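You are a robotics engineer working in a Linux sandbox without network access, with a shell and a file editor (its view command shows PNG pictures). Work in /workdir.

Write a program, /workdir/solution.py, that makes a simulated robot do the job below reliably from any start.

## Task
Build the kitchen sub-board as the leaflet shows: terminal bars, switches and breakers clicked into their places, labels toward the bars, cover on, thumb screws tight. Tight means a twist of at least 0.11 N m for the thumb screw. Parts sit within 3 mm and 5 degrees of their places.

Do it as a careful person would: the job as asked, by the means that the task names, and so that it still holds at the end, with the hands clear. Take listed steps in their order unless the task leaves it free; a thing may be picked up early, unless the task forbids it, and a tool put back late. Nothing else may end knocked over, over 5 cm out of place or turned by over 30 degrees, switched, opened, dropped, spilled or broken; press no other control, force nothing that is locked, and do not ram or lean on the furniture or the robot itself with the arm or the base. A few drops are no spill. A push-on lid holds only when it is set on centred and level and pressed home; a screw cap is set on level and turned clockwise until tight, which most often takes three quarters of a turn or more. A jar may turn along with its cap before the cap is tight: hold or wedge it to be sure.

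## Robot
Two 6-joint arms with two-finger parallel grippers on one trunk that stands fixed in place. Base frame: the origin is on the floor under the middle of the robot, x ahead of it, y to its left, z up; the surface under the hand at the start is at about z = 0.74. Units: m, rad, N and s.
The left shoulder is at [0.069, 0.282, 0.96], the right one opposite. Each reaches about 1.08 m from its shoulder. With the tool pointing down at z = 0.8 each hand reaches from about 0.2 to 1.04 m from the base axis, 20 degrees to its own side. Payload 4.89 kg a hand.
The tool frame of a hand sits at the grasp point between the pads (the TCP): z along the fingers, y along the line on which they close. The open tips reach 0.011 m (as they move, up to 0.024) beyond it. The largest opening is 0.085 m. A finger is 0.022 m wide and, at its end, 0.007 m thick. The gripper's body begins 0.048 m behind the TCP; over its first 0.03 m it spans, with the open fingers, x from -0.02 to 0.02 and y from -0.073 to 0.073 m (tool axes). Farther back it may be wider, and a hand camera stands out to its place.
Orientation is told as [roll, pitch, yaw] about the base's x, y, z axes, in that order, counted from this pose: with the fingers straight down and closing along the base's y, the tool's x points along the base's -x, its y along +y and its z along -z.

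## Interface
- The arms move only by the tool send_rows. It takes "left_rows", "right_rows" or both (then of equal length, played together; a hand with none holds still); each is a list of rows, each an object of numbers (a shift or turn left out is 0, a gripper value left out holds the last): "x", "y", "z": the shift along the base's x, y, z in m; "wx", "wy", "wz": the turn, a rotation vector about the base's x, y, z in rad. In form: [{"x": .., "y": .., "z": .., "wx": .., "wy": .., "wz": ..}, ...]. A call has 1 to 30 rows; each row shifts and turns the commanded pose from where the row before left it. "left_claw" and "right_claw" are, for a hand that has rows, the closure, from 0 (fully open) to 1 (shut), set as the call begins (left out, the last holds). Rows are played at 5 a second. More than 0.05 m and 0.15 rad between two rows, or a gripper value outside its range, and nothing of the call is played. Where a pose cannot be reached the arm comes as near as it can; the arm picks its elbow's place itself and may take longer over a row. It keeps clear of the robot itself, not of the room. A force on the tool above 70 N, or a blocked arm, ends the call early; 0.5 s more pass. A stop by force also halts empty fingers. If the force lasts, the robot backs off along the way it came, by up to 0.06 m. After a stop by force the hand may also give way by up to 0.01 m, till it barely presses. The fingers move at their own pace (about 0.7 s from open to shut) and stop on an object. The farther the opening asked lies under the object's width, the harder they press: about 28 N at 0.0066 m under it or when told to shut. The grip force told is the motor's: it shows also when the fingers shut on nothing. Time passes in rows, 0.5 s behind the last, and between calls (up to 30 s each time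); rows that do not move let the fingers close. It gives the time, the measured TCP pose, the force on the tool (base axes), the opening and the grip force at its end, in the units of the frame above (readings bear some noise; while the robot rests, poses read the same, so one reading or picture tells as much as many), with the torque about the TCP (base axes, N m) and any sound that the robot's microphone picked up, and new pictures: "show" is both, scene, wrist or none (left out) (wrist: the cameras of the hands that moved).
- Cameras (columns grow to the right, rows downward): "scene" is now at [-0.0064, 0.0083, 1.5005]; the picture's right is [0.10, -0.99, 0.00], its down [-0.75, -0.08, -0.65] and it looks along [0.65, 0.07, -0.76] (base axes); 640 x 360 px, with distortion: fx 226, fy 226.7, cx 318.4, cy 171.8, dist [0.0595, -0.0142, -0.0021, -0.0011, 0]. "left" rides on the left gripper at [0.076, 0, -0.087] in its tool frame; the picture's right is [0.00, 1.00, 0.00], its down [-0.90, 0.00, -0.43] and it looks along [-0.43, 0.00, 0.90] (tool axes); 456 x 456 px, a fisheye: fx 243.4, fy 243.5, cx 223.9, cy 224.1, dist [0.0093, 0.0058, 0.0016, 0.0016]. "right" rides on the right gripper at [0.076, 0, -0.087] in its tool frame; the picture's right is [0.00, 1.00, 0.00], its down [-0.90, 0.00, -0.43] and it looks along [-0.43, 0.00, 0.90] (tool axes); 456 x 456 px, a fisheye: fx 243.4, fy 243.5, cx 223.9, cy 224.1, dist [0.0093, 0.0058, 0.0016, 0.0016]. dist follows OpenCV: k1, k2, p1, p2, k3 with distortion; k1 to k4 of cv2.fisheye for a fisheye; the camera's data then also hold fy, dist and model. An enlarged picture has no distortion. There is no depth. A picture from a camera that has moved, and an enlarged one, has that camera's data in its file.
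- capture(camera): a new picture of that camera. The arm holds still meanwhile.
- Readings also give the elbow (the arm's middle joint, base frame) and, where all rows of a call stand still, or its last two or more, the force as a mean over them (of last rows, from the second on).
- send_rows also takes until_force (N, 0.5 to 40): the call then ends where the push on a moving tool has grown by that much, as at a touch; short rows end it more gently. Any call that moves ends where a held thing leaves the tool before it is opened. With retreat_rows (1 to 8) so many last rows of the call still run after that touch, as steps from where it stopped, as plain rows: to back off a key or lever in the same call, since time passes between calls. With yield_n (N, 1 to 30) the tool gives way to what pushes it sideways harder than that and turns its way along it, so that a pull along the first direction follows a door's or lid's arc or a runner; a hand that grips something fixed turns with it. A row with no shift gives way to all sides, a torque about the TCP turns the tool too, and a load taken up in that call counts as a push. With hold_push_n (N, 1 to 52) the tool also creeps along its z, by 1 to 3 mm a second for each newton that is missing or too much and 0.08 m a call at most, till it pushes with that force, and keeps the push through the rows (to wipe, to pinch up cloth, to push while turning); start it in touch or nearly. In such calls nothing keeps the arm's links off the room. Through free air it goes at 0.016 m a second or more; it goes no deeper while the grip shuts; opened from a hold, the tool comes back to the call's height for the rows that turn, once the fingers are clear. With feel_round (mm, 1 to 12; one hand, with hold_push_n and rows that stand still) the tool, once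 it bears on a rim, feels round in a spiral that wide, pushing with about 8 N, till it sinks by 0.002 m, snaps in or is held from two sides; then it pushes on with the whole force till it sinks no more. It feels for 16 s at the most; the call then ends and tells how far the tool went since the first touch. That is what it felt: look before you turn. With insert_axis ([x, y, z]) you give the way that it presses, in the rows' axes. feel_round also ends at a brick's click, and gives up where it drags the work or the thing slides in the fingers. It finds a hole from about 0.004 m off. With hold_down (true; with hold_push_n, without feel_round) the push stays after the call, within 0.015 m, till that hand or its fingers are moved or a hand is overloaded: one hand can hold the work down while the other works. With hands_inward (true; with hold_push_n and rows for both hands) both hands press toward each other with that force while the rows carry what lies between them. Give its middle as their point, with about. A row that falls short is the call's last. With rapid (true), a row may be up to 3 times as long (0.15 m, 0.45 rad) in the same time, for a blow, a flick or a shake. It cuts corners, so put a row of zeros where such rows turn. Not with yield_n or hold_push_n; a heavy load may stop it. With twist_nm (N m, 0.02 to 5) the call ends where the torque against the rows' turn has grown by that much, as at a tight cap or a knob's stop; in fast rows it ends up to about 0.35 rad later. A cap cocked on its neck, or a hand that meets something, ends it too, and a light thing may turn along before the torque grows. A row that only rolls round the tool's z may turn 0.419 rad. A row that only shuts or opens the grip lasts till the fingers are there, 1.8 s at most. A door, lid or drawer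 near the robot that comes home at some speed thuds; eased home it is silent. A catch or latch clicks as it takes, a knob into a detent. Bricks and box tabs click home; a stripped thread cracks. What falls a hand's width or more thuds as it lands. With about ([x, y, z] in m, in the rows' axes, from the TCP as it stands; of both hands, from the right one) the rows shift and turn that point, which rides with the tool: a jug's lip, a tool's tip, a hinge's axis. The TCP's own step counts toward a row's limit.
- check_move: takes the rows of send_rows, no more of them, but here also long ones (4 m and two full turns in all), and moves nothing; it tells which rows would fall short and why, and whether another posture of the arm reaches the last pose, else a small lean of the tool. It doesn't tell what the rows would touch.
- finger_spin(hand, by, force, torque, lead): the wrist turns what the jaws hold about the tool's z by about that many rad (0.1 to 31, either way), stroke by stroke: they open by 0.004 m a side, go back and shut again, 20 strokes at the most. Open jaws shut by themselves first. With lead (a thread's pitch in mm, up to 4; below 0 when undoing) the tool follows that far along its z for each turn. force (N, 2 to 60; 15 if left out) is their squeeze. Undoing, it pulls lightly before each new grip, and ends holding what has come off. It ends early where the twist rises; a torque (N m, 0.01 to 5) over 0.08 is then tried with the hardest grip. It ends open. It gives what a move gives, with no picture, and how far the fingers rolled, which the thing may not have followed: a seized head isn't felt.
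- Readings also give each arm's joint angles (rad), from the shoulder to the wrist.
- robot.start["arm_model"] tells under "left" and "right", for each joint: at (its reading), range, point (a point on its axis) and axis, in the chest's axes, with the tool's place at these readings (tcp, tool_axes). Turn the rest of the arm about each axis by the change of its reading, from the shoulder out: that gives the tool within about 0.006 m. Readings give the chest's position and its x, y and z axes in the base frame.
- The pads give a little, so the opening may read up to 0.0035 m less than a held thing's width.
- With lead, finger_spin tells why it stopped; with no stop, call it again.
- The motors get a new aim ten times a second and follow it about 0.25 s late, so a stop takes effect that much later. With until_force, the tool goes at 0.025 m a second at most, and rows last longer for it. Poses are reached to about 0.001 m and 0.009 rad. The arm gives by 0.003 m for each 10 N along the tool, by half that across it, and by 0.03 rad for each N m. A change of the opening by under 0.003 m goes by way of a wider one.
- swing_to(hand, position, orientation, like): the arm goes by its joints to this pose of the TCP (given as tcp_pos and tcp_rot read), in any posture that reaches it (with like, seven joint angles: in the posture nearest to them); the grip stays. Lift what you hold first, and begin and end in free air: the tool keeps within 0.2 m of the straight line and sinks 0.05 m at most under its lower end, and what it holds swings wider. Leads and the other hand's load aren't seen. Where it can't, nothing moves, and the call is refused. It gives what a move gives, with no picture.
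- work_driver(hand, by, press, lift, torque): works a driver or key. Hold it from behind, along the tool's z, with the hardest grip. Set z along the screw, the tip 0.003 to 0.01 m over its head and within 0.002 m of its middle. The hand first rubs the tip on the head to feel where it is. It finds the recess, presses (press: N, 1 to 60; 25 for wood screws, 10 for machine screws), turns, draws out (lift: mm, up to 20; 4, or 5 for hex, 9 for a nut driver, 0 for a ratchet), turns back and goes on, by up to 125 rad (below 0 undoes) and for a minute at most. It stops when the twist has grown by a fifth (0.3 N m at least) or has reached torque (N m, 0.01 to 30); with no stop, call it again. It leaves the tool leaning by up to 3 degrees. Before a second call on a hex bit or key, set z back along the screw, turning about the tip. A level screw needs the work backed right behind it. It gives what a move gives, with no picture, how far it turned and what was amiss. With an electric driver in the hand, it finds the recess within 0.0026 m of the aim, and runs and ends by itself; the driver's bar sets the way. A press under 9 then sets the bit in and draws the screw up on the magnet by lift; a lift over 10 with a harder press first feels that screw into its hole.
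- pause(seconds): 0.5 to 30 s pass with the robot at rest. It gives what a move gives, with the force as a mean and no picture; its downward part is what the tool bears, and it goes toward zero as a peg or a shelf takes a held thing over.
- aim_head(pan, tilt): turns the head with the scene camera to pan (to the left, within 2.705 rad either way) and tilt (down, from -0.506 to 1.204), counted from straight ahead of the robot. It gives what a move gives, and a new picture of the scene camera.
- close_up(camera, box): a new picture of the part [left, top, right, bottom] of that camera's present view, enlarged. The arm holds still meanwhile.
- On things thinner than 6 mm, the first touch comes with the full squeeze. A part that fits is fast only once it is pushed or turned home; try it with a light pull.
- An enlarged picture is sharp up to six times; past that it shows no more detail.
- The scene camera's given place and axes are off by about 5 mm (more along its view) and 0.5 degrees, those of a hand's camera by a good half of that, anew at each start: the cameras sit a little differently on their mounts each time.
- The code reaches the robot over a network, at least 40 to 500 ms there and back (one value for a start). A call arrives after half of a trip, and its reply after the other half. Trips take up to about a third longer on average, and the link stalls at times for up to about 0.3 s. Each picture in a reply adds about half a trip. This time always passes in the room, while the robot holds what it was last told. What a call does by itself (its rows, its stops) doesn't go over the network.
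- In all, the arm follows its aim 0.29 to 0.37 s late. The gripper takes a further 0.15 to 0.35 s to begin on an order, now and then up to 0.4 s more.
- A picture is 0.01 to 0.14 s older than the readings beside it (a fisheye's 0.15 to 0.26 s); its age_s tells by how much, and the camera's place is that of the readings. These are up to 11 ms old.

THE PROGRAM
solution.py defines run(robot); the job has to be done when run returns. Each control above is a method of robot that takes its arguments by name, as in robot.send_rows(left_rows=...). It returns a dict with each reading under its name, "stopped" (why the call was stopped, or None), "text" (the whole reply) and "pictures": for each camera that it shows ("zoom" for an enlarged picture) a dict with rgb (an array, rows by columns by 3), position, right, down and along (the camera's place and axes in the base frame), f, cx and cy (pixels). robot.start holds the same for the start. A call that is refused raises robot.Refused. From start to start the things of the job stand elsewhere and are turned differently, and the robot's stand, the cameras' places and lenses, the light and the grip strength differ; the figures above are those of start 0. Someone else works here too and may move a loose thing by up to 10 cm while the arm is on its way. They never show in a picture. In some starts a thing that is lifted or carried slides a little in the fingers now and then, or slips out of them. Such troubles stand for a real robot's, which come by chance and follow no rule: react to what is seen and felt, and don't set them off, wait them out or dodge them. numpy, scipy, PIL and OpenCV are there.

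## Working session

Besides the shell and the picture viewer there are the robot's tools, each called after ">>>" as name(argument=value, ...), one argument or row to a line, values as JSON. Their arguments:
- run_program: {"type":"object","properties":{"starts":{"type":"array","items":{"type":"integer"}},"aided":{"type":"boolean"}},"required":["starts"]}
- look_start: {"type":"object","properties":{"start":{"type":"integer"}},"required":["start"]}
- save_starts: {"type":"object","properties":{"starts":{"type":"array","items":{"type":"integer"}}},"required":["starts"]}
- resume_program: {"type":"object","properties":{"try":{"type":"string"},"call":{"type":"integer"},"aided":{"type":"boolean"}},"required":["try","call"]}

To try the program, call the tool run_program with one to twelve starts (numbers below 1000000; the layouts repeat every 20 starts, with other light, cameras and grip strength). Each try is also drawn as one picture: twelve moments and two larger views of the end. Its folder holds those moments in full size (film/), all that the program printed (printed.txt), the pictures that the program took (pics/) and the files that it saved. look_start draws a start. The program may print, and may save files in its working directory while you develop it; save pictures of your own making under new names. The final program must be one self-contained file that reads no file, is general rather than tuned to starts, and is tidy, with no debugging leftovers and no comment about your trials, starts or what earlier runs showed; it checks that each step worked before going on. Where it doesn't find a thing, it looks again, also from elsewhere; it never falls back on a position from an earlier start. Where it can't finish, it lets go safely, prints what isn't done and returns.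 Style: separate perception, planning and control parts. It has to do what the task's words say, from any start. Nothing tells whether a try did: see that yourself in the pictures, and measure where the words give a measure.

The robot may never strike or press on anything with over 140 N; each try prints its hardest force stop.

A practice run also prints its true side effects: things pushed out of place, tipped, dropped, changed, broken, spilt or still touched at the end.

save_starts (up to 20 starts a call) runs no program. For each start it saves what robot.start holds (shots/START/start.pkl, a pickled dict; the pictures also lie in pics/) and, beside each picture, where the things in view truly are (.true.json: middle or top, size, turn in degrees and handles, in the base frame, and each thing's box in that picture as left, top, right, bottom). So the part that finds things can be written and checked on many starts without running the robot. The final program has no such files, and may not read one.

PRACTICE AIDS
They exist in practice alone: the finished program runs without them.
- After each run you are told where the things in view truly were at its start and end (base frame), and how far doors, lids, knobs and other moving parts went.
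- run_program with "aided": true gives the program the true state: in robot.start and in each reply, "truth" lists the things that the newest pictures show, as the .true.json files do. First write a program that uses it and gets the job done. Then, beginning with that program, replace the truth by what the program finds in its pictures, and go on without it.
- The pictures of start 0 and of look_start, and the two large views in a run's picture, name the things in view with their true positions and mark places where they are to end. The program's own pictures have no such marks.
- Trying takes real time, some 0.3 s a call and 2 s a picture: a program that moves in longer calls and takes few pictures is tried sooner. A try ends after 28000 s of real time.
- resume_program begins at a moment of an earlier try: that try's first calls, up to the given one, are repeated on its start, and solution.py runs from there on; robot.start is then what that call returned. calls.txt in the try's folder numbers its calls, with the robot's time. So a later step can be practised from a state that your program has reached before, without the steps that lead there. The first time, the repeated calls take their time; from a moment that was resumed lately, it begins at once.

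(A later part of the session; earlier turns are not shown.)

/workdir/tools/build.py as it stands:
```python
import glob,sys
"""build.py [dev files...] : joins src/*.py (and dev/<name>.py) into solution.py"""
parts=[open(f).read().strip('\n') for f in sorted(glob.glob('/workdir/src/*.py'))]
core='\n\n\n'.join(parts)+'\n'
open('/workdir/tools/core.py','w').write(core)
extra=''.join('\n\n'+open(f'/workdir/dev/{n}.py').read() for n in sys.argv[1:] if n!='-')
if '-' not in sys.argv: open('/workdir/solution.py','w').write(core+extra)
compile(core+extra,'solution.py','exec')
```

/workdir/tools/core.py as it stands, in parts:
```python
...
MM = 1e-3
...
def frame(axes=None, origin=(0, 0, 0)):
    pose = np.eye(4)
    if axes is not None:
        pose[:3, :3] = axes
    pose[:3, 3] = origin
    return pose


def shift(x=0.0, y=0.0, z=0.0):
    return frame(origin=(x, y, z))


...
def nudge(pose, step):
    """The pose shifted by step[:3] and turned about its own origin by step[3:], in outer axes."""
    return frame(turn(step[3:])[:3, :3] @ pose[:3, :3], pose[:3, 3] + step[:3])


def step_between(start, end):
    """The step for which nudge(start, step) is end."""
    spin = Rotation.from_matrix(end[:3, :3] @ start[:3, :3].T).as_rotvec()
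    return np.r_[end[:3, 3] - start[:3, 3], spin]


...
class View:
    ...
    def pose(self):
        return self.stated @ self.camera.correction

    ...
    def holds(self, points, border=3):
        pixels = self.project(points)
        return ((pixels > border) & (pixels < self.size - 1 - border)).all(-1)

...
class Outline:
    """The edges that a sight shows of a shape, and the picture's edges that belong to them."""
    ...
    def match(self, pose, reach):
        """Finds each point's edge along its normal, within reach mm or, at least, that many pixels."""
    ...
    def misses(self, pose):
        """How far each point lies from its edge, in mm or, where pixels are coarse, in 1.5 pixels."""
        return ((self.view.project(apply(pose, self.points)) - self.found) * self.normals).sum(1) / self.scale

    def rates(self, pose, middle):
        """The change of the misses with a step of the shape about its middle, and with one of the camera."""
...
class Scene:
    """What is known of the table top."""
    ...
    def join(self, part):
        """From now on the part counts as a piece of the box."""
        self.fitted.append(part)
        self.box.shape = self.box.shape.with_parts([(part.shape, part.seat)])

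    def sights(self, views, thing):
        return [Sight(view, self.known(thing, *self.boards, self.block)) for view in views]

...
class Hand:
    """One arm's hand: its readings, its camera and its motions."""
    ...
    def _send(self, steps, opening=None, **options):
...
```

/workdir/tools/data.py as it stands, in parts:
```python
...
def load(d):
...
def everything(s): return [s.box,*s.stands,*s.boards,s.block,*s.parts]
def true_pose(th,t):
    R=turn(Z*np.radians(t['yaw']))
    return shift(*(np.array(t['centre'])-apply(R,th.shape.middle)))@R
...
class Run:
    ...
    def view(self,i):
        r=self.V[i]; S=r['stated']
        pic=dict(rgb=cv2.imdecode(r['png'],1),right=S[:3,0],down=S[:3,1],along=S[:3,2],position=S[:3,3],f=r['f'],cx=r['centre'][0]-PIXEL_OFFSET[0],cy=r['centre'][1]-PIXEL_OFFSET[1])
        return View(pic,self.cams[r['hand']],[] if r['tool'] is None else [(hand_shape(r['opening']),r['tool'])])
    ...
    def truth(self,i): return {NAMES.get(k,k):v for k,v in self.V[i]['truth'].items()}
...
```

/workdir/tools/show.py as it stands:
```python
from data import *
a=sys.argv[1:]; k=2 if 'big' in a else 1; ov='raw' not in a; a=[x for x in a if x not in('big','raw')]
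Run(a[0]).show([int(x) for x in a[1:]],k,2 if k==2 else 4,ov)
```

View /workdir/view/a.png

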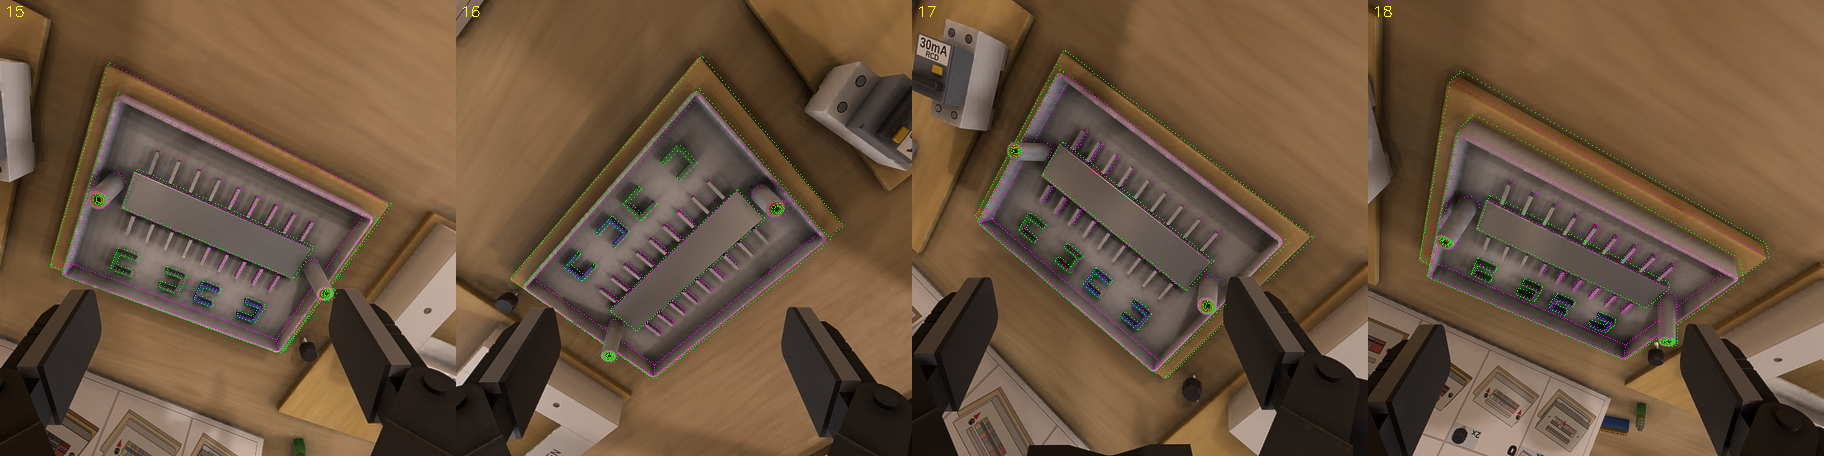

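```bash
cd /workdir/tools && export OMP_NUM_THREADS=1 OPENBLAS_NUM_THREADS=1 && python show.py 131 big 123 124 128 130
```

```text
(no output)
```

View /workdir/view/a.png

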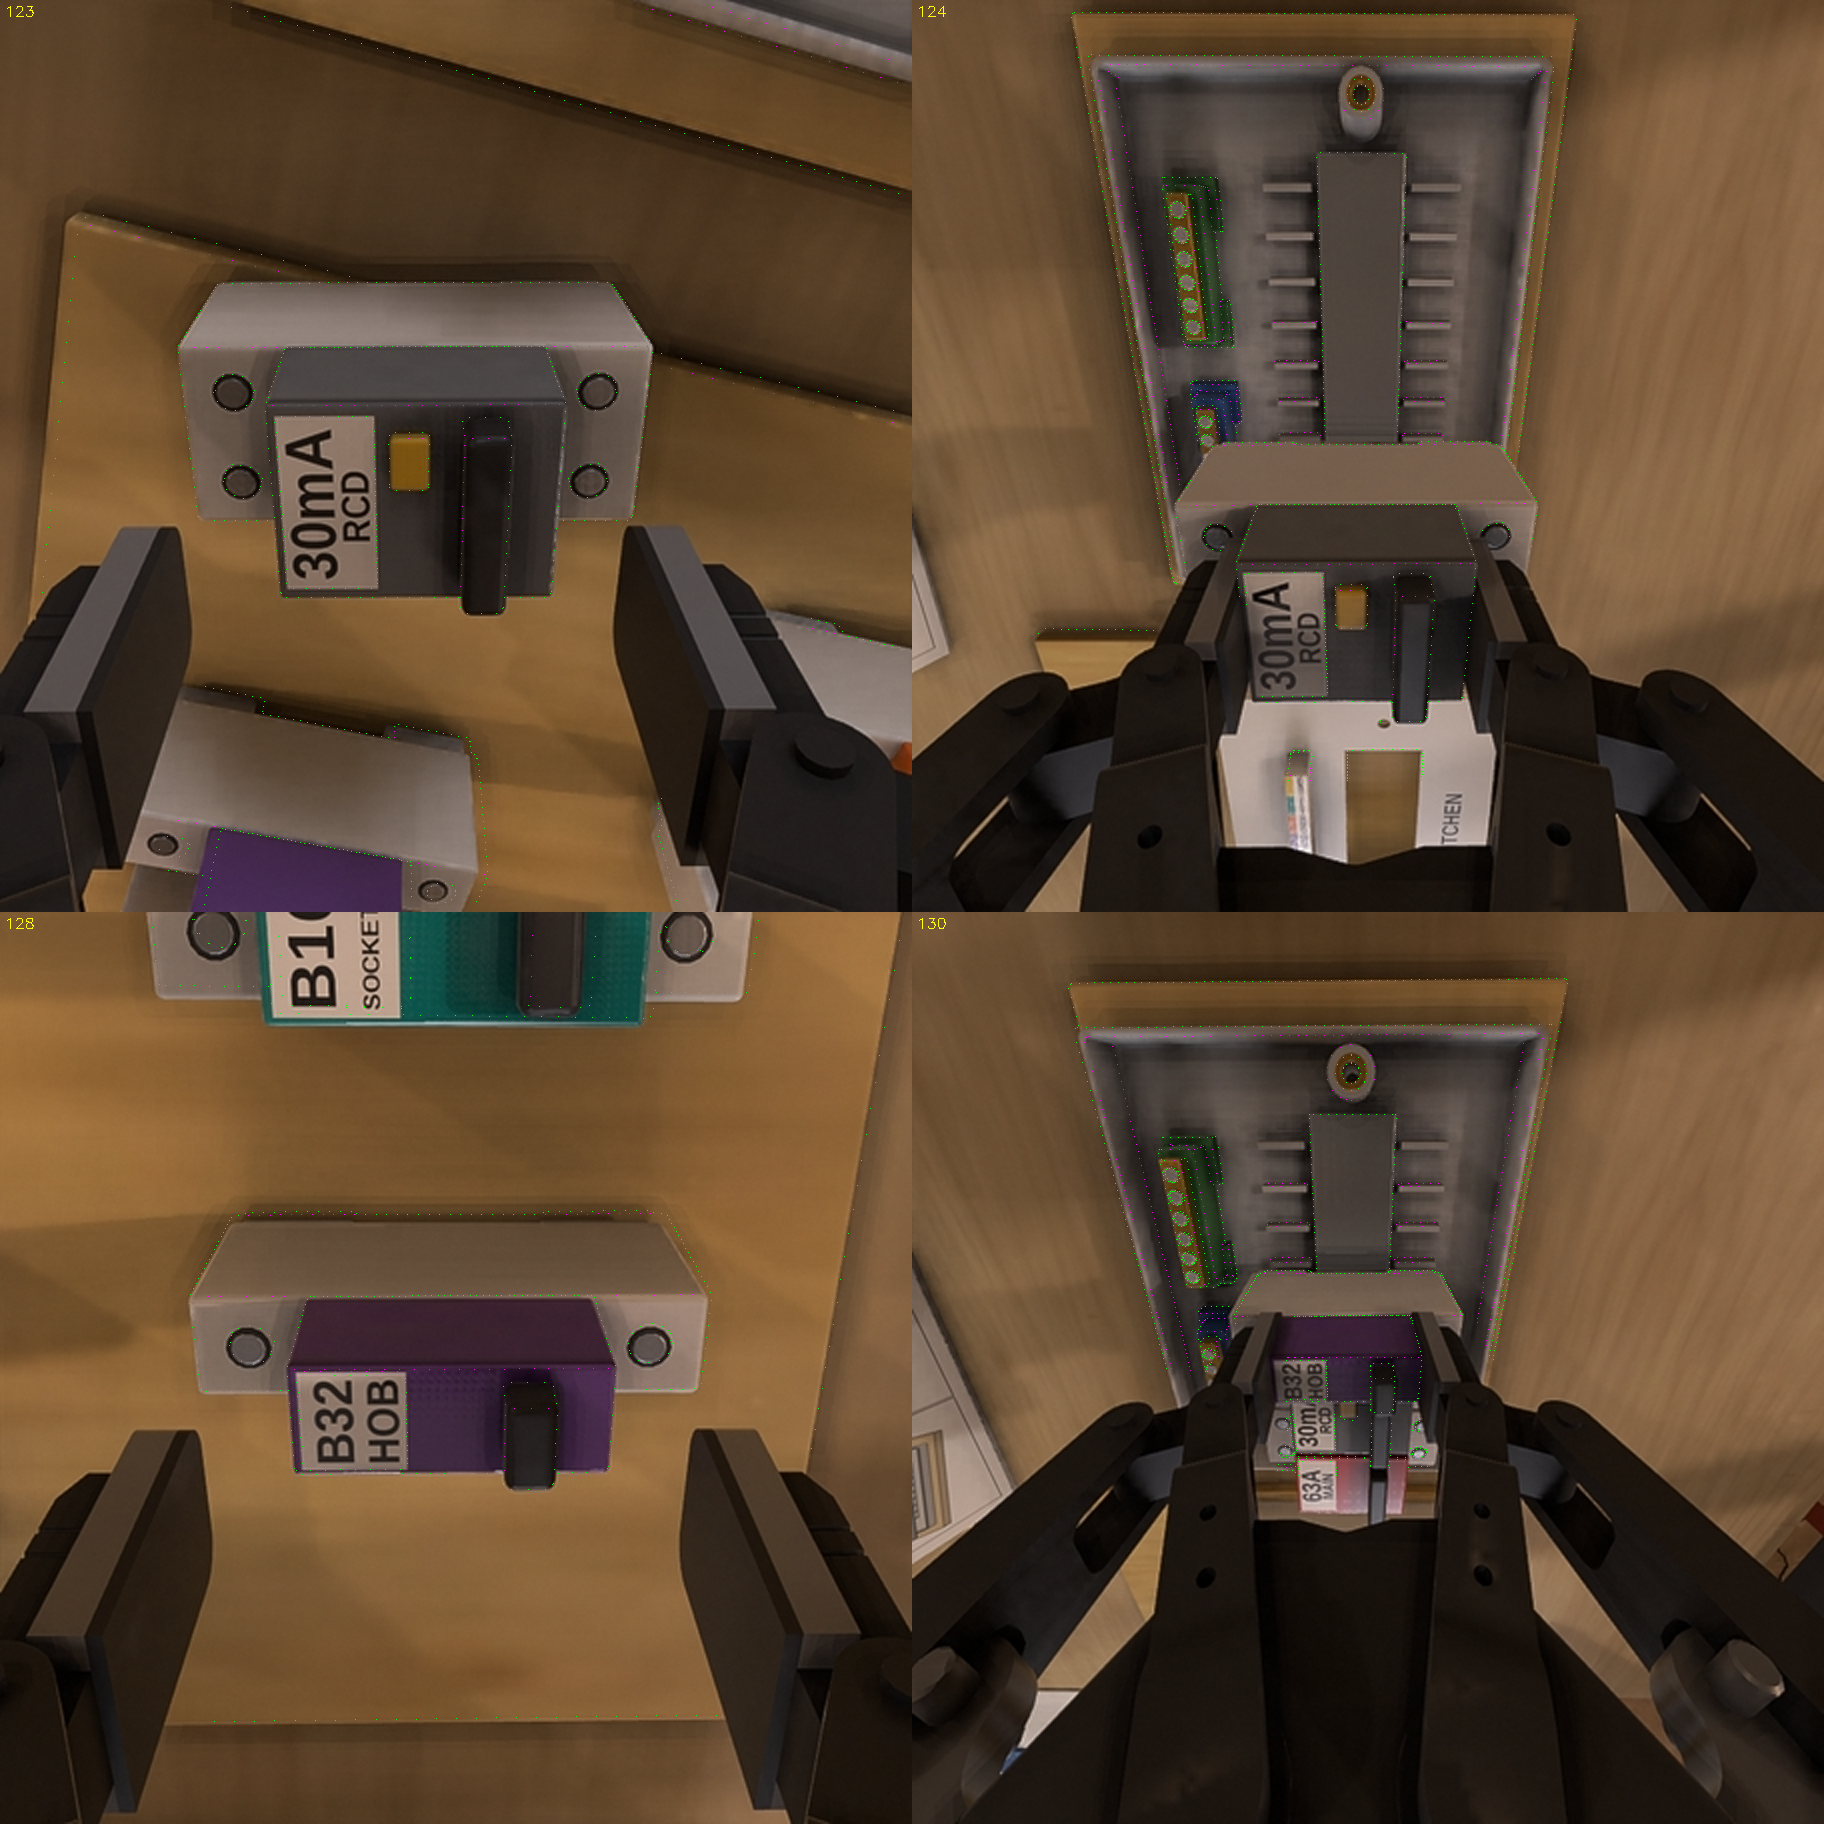

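```bash
cd /workdir/tools && export OMP_NUM_THREADS=1 OPENBLAS_NUM_THREADS=1 && cat > t2.py <<'EOF'
from data import *
def go(d):
    views,cams,T=load(d); s=Scene()
    for th in everything(s): th.pose=true_pose(th,T[th.name]) if th.name in T else None
    good=[th for th in [s.box,*s.parts,*s.boards] if th.pose is not None and T[th.name]['tilt']==0]
    grp=lambda th:0 if 'switch' in th.name else 1 if 'breaker' in th.name else 2 if 'bar' in th.name else 3 if 'cover' in th.name else 4 if 'screw' in th.name else -1
    tot=np.zeros(17); prior=np.diag(([(3*MM)**-2]*3+[0.006**-2]*3)*2+[(5*MM)**-2]*5); st0=[step_between(frame(),cams[h].correction) for h in('left','right')]; tot[:12]=np.ravel(st0)
    SS=[(sg,th) for th in good for sg in s.sights(views[:8],th) if sg.view.holds(th.middle,-30)]
    for width in(3.5,2.5,2,1.5,1.5,1,1,1):
        os=[(Outline(sg,th.shape,th.pose),th) for sg,th in SS]
        for o,th in os: o.match(th.pose,width)
        tr=np.concatenate([o.trust*o.plain for o,th in os])
        for _ in range(4):
            m=np.concatenate([o.misses(th.pose) for o,th in os]); rs=[]
            for o,th in os:
                q=o.rates(th.pose,th.pose[:3,3]); r=np.zeros((len(q),17)); k=6*(o.view.camera is cams['right']); r[:,k:k+6]=q[:,6:]
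                if grp(th)>=0: r[:,12+grp(th)]=q[:,2]
                rs.append(r)
            r=np.concatenate(rs); w=r.T*(tr/(1+(m/(0.3*width))**2)**2/0.36); st=-np.linalg.solve(w@r+prior,w@m+prior@tot); tot+=st
            for k,h in enumerate(('left','right')): cams[h].correction=cams[h].correction@nudge(frame(),st[6*k:6*k+6])
            for th in good:
                if grp(th)>=0: th.pose=shift(z=st[12+grp(th)])@th.pose
    print(d[-3:],tot[12:]*1e3,tot[[2,8]]*1e3,flush=True)
for a in sys.argv[1:]: go(glob.glob('/workdir/runs/0*_start'+a)[0])
EOF
(python t2.py 100 101 103 105 107 > s1.txt & python t2.py 110 111 113 114 117 > s2.txt; wait); cat s1.txt s2.txt; python -c "
from data import *
R=Run(131)
for k,v in R.truth(3).items(): print(k,{a:b for a,b in v[0].items() if a not in('name','box')})
for k,v in R.truth(7).items(): print(k,{a:b for a,b in v[0].items() if a not in('name','box')})" | grep -E 'switch|hob|bar|screw' | cut -c1-250
```

```text
100 [-0.54 -0.92  1.37  0.   -0.87] [-0.29 -6.71]
101 [-0.11 -0.33  3.5   0.    0.81] [-0.45 -0.73]
103 [-0.73 -1.19  2.56  1.64  0.01] [2.76 1.56]
105 [-0.26 -0.37  1.2   0.04 -1.57] [1.9  2.05]
107 [ 0.   -1.15  1.06  1.29 -0.6 ] [2.75 1.35]
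110 [-0.46 -0.34  1.19  0.   -0.19] [ 2.   -2.67]
111 [-1.65 -1.53  0.28  0.49  0.22] [-1.85  5.94]
113 [-0.3  -0.89  1.69  0.   -1.01] [ 4.35 -4.88]
114 [ 0.35 -0.13  1.28  0.   -1.08] [ 3.74 -2.61]
117 [-1.49 -1.3   1.15  0.32  0.16] [-3.57  1.38]
main switch {'centre': [0.722, -0.421, 0.787], 'size': [0.036, 0.082, 0.076], 'yaw': -109.0, 'tilt': 0, 'foot_top_z': [0.749, 0.825]}
trip switch {'centre': [0.553, -0.22, 0.787], 'size': [0.036, 0.082, 0.076], 'yaw': 104.0, 'tilt': 0, 'foot_top_z': [0.749, 0.825]}
hob breaker {'centre': [0.555, -0.335, 0.787], 'size': [0.018, 0.082, 0.076], 'yaw': -90.0, 'tilt': 0, 'foot_top_z': [0.749, 0.825]}
blue terminal bar {'centre': [0.917, 0.213, 0.752], 'size': [0.06, 0.014, 0.025], 'yaw': -63.0, 'tilt': 0, 'foot_top_z': [0.74, 0.765]}
green terminal bar {'centre': [0.846, 0.226, 0.752], 'size': [0.06, 0.014, 0.025], 'yaw': -148.0, 'tilt': 0, 'foot_top_z': [0.74, 0.765]}
thumb screw {'centre': [0.718, 0.419, 0.754], 'size': [0.019, 0.019, 0.028], 'yaw': -127.0, 'tilt': 0, 'foot_top_z': [0.74, 0.768]}
main switch {'centre': [0.722, -0.421, 0.787], 'size': [0.036, 0.082, 0.076], 'yaw': -109.0, 'tilt': 0, 'foot_top_z': [0.749, 0.825]}
trip switch {'centre': [0.553, -0.22, 0.787], 'size': [0.036, 0.082, 0.076], 'yaw': 104.0, 'tilt': 0, 'foot_top_z': [0.749, 0.825]}
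hob breaker {'centre': [0.555, -0.335, 0.787], 'size': [0.018, 0.082, 0.076], 'yaw': -90.0, 'tilt': 0, 'foot_top_z': [0.749, 0.825]}
blue terminal bar {'centre': [0.917, 0.213, 0.752], 'size': [0.06, 0.014, 0.025], 'yaw': -63.0, 'tilt': 0, 'foot_top_z': [0.74, 0.765]}
green terminal bar {'centre': [0.846, 0.226, 0.752], 'size': [0.06, 0.014, 0.025], 'yaw': -148.0, 'tilt': 0, 'foot_top_z': [0.74, 0.765]}
thumb screw {'centre': [0.718, 0.419, 0.754], 'size': [0.019, 0.019, 0.028], 'yaw': -127.0, 'tilt': 0, 'foot_top_z': [0.74, 0.768]}
```

```bash
cd /workdir && cat > dev/arm1.py <<'EOF'
def run(robot):
    h=Hand(robot,'right'); cmd=h.pose.copy(); out=[]
    def go(tag,steps,**k):
        nonlocal cmd
        for s in steps: cmd=nudge(cmd,np.array(s,float))
        r=h._send(steps,**k); out.append('%-8s %5.1f %s'%(tag,r['t'],' '.join('%5.1f'%v for v in step_between(cmd,h.pose)*1e3)))
    z=[0]*6
    go('still',[z]); go('still',[z]*3)
    for i in range(2):
        go('far',[[0,-0.03,-0.02,0,0,0]]*5); go('still',[z]); go('still',[z]*3)
        go('back',[[0,0.03,0.02,0,0,0]]*5+[z]*2); go('still',[z])
    for i in range(3):
        go('feel',[[0,0,-0.005,0,0,0]]*8,until_force=4); go('still',[z])
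    for i in range(6): go('tiny',[[0.0005,0,0,0,0,0],z])
    for i in range(4): go('2mm',[[0,0.002,0,0,0,0],z])
    go('claw',[z]*3,opening=0.03); go('claw',[z]*1,opening=0.0); go('claw',[z]*1,opening=0.024)
    for i in range(4): go('roll',[[0,0,0,0,0,0.375*(-1)**i]]*4)
    open('log.txt','w').write('\n'.join(out))
EOF
python tools/build.py arm1
```

```text
(no output)
```

>>> run_program(
  starts=[131],
  aided=true,
)

```text
start 131: the program ran to its end; ended at 50 s after 35 calls; force stops 0; side effects: none; picture: runs/013_start131/film.png
truly, at the start (base frame, m): sub-board back box middle [0.58, -0.03, 0.775], turned -90.0 degrees; sub-board cover middle [0.567, 0.275, 0.776], turned -90.0 degrees; red main switch middle [0.722, -0.421, 0.787], turned -109.0 degrees; grey trip switch middle [0.553, -0.22, 0.787], turned 104.0 degrees; purple hob breaker middle [0.555, -0.335, 0.787], turned -90.0 degrees; orange oven breaker middle [0.695, -0.273, 0.787], turned -90.0 degrees; teal socket breaker middle [0.555, -0.397, 0.787], turned -90.0 degrees; yellow light breaker middle [0.695, -0.335, 0.787], turned -90.0 degrees; blue terminal bar middle [0.917, 0.213, 0.752], turned -63.0 degrees; green terminal bar middle [0.846, 0.226, 0.752], turned -148.0 degrees; thumb screw middle [0.718, 0.419, 0.754], turned -127.0 degrees; thumb screw middle [0.662, 0.124, 0.754], turned 1.0 degrees; sub-board parts board middle [0.625, -0.335, 0.744], turned -90.0 degrees; sub-board parts board middle [0.625, 0.275, 0.753], turned -90.0 degrees; brown spares box left lid wing middle [0.739, -0.709, 0.741], turned to 0.0 degrees (shut 90.0, open 0.0); brown spares box tuck flap middle [0.86, -0.618, 0.741], turned to -0.0 degrees (shut 90.0, open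 0.0)
truly, at the end (base frame, m): sub-board back box middle [0.58, -0.03, 0.775], turned -90.0 degrees; sub-board cover middle [0.567, 0.275, 0.776], turned -90.0 degrees; red main switch middle [0.722, -0.421, 0.787], turned -109.0 degrees; grey trip switch middle [0.553, -0.22, 0.787], turned 104.0 degrees; purple hob breaker middle [0.555, -0.335, 0.787], turned -90.0 degrees; orange oven breaker middle [0.695, -0.273, 0.787], turned -90.0 degrees; teal socket breaker middle [0.555, -0.397, 0.787], turned -90.0 degrees; yellow light breaker middle [0.695, -0.335, 0.787], turned -90.0 degrees; blue terminal bar middle [0.917, 0.213, 0.752], turned -63.0 degrees; green terminal bar middle [0.846, 0.226, 0.752], turned -148.0 degrees; thumb screw middle [0.718, 0.419, 0.754], turned -127.0 degrees; thumb screw middle [0.662, 0.124, 0.754], turned 1.0 degrees; sub-board parts board middle [0.625, -0.335, 0.744], turned -90.0 degrees; brown spares box left lid wing middle [0.739, -0.709, 0.741], turned to 0.0 degrees (shut 90.0, open 0.0); brown spares box tuck flap middle [0.86, -0.618, 0.741], turned to -0.0 degrees (shut 90.0, open 0.0); sub-board parts board middle [0.625, 0.275, 0.753], turned -90.0 degrees
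truly, parts that move: brown spares box left lid wing turns from 90 (shut) to 0 (open) degrees: 0 at the start, 0 to 0 on the way, 0 at the end; brown spares box tuck flap turns from 90 (shut) to 0 (open) degrees: -0 at the start, -0 to -0 on the way, -0 at the end; brown spares box left back ear turns from 90 (shut) to 0 (open) degrees: 0 at the start, 0 to 0 on the way, 0 at the end; brown spares box lid turns from 90 (shut) to 0 (open) degrees: -0 at the start, -0 to -0 on the way, -0 at the end
```

```bash
cd /workdir && d=$(ls -d runs/*_start131 | tail -1); cat $d/log.txt; mv $d ${d}x
```

```text
still      1.6   0.1   0.2   0.0   0.0   0.0   0.0
still      3.0   0.0   0.1   0.0   0.0   0.0   0.0
far        4.7  -1.3  -0.1   0.0   4.0  -0.0  -0.0
still      5.6  -1.3   0.2   0.1   0.0   0.0   0.0
still      7.0  -1.3   0.2   0.1   0.0   0.0   0.0
back       9.1  -0.2   1.9  -1.1   0.0   0.0   0.0
still     10.0  -0.3   2.0  -1.1   0.0   0.0   0.0
far       11.7  -0.7   0.6   1.0   3.0  -0.0  -0.0
still     12.7  -0.6   0.8   1.0   0.0   0.0   0.0
still     14.0  -0.6   0.8   1.0   0.0   0.0   0.0
back      16.2   2.8  -0.9   3.0   0.0   0.0   0.0
still     17.1   2.8  -1.1   2.8   0.0   0.0   0.0
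feel      19.4   1.3   1.0  -0.2   0.0   0.0   0.0
still     20.4   1.3   1.0  -0.2   0.0   0.0   0.0
feel      22.7   0.8   0.0  -0.6   0.0   0.0   0.0
still     23.6   0.7  -0.1  -0.8   0.0   0.0   0.0
feel      26.0  -0.1  -0.7  -0.8   0.0   0.0   0.0
still     26.9  -0.1  -0.7  -0.7   0.0   0.0   0.0
tiny      28.0   0.5  -0.9  -0.7   0.0   0.0   0.0
tiny      29.2  -0.1  -0.9  -0.8   0.0   0.0   0.0
tiny      30.3   0.2  -0.5   0.2   0.0   0.0   0.0
tiny      31.4  -0.3  -0.5   0.2   0.0   0.0   0.0
tiny      32.6   0.5   0.2   0.4   0.0   0.0   0.0
tiny      33.7  -0.1   0.2   0.4   0.0   0.0   0.0
2mm       34.8   0.1   0.5   0.3   0.0   0.0   0.0
2mm       36.0   0.0   0.5   0.4   0.0   0.0   0.0
2mm       37.1   0.1  -0.6   0.5   0.0   0.0   0.0
2mm       38.2   0.1  -0.5   0.6   0.0   0.0   0.0
claw      40.4   0.1  -0.5   0.6   0.0   0.0   0.0
claw      42.1   0.1  -0.5   0.6   0.0   0.0   0.0
claw      43.4   0.1  -0.5   0.6   0.0   0.0   0.0
roll      45.0   1.2  -0.1   0.6   2.1   0.9   3.0
roll      46.5   0.1  -1.0   0.7  -0.0  -2.0   0.0
roll      48.1  -0.2  -0.2   1.2   4.1   1.7   1.0
roll      49.7  -0.3  -0.5   0.1  -0.0  -3.0   2.0
```

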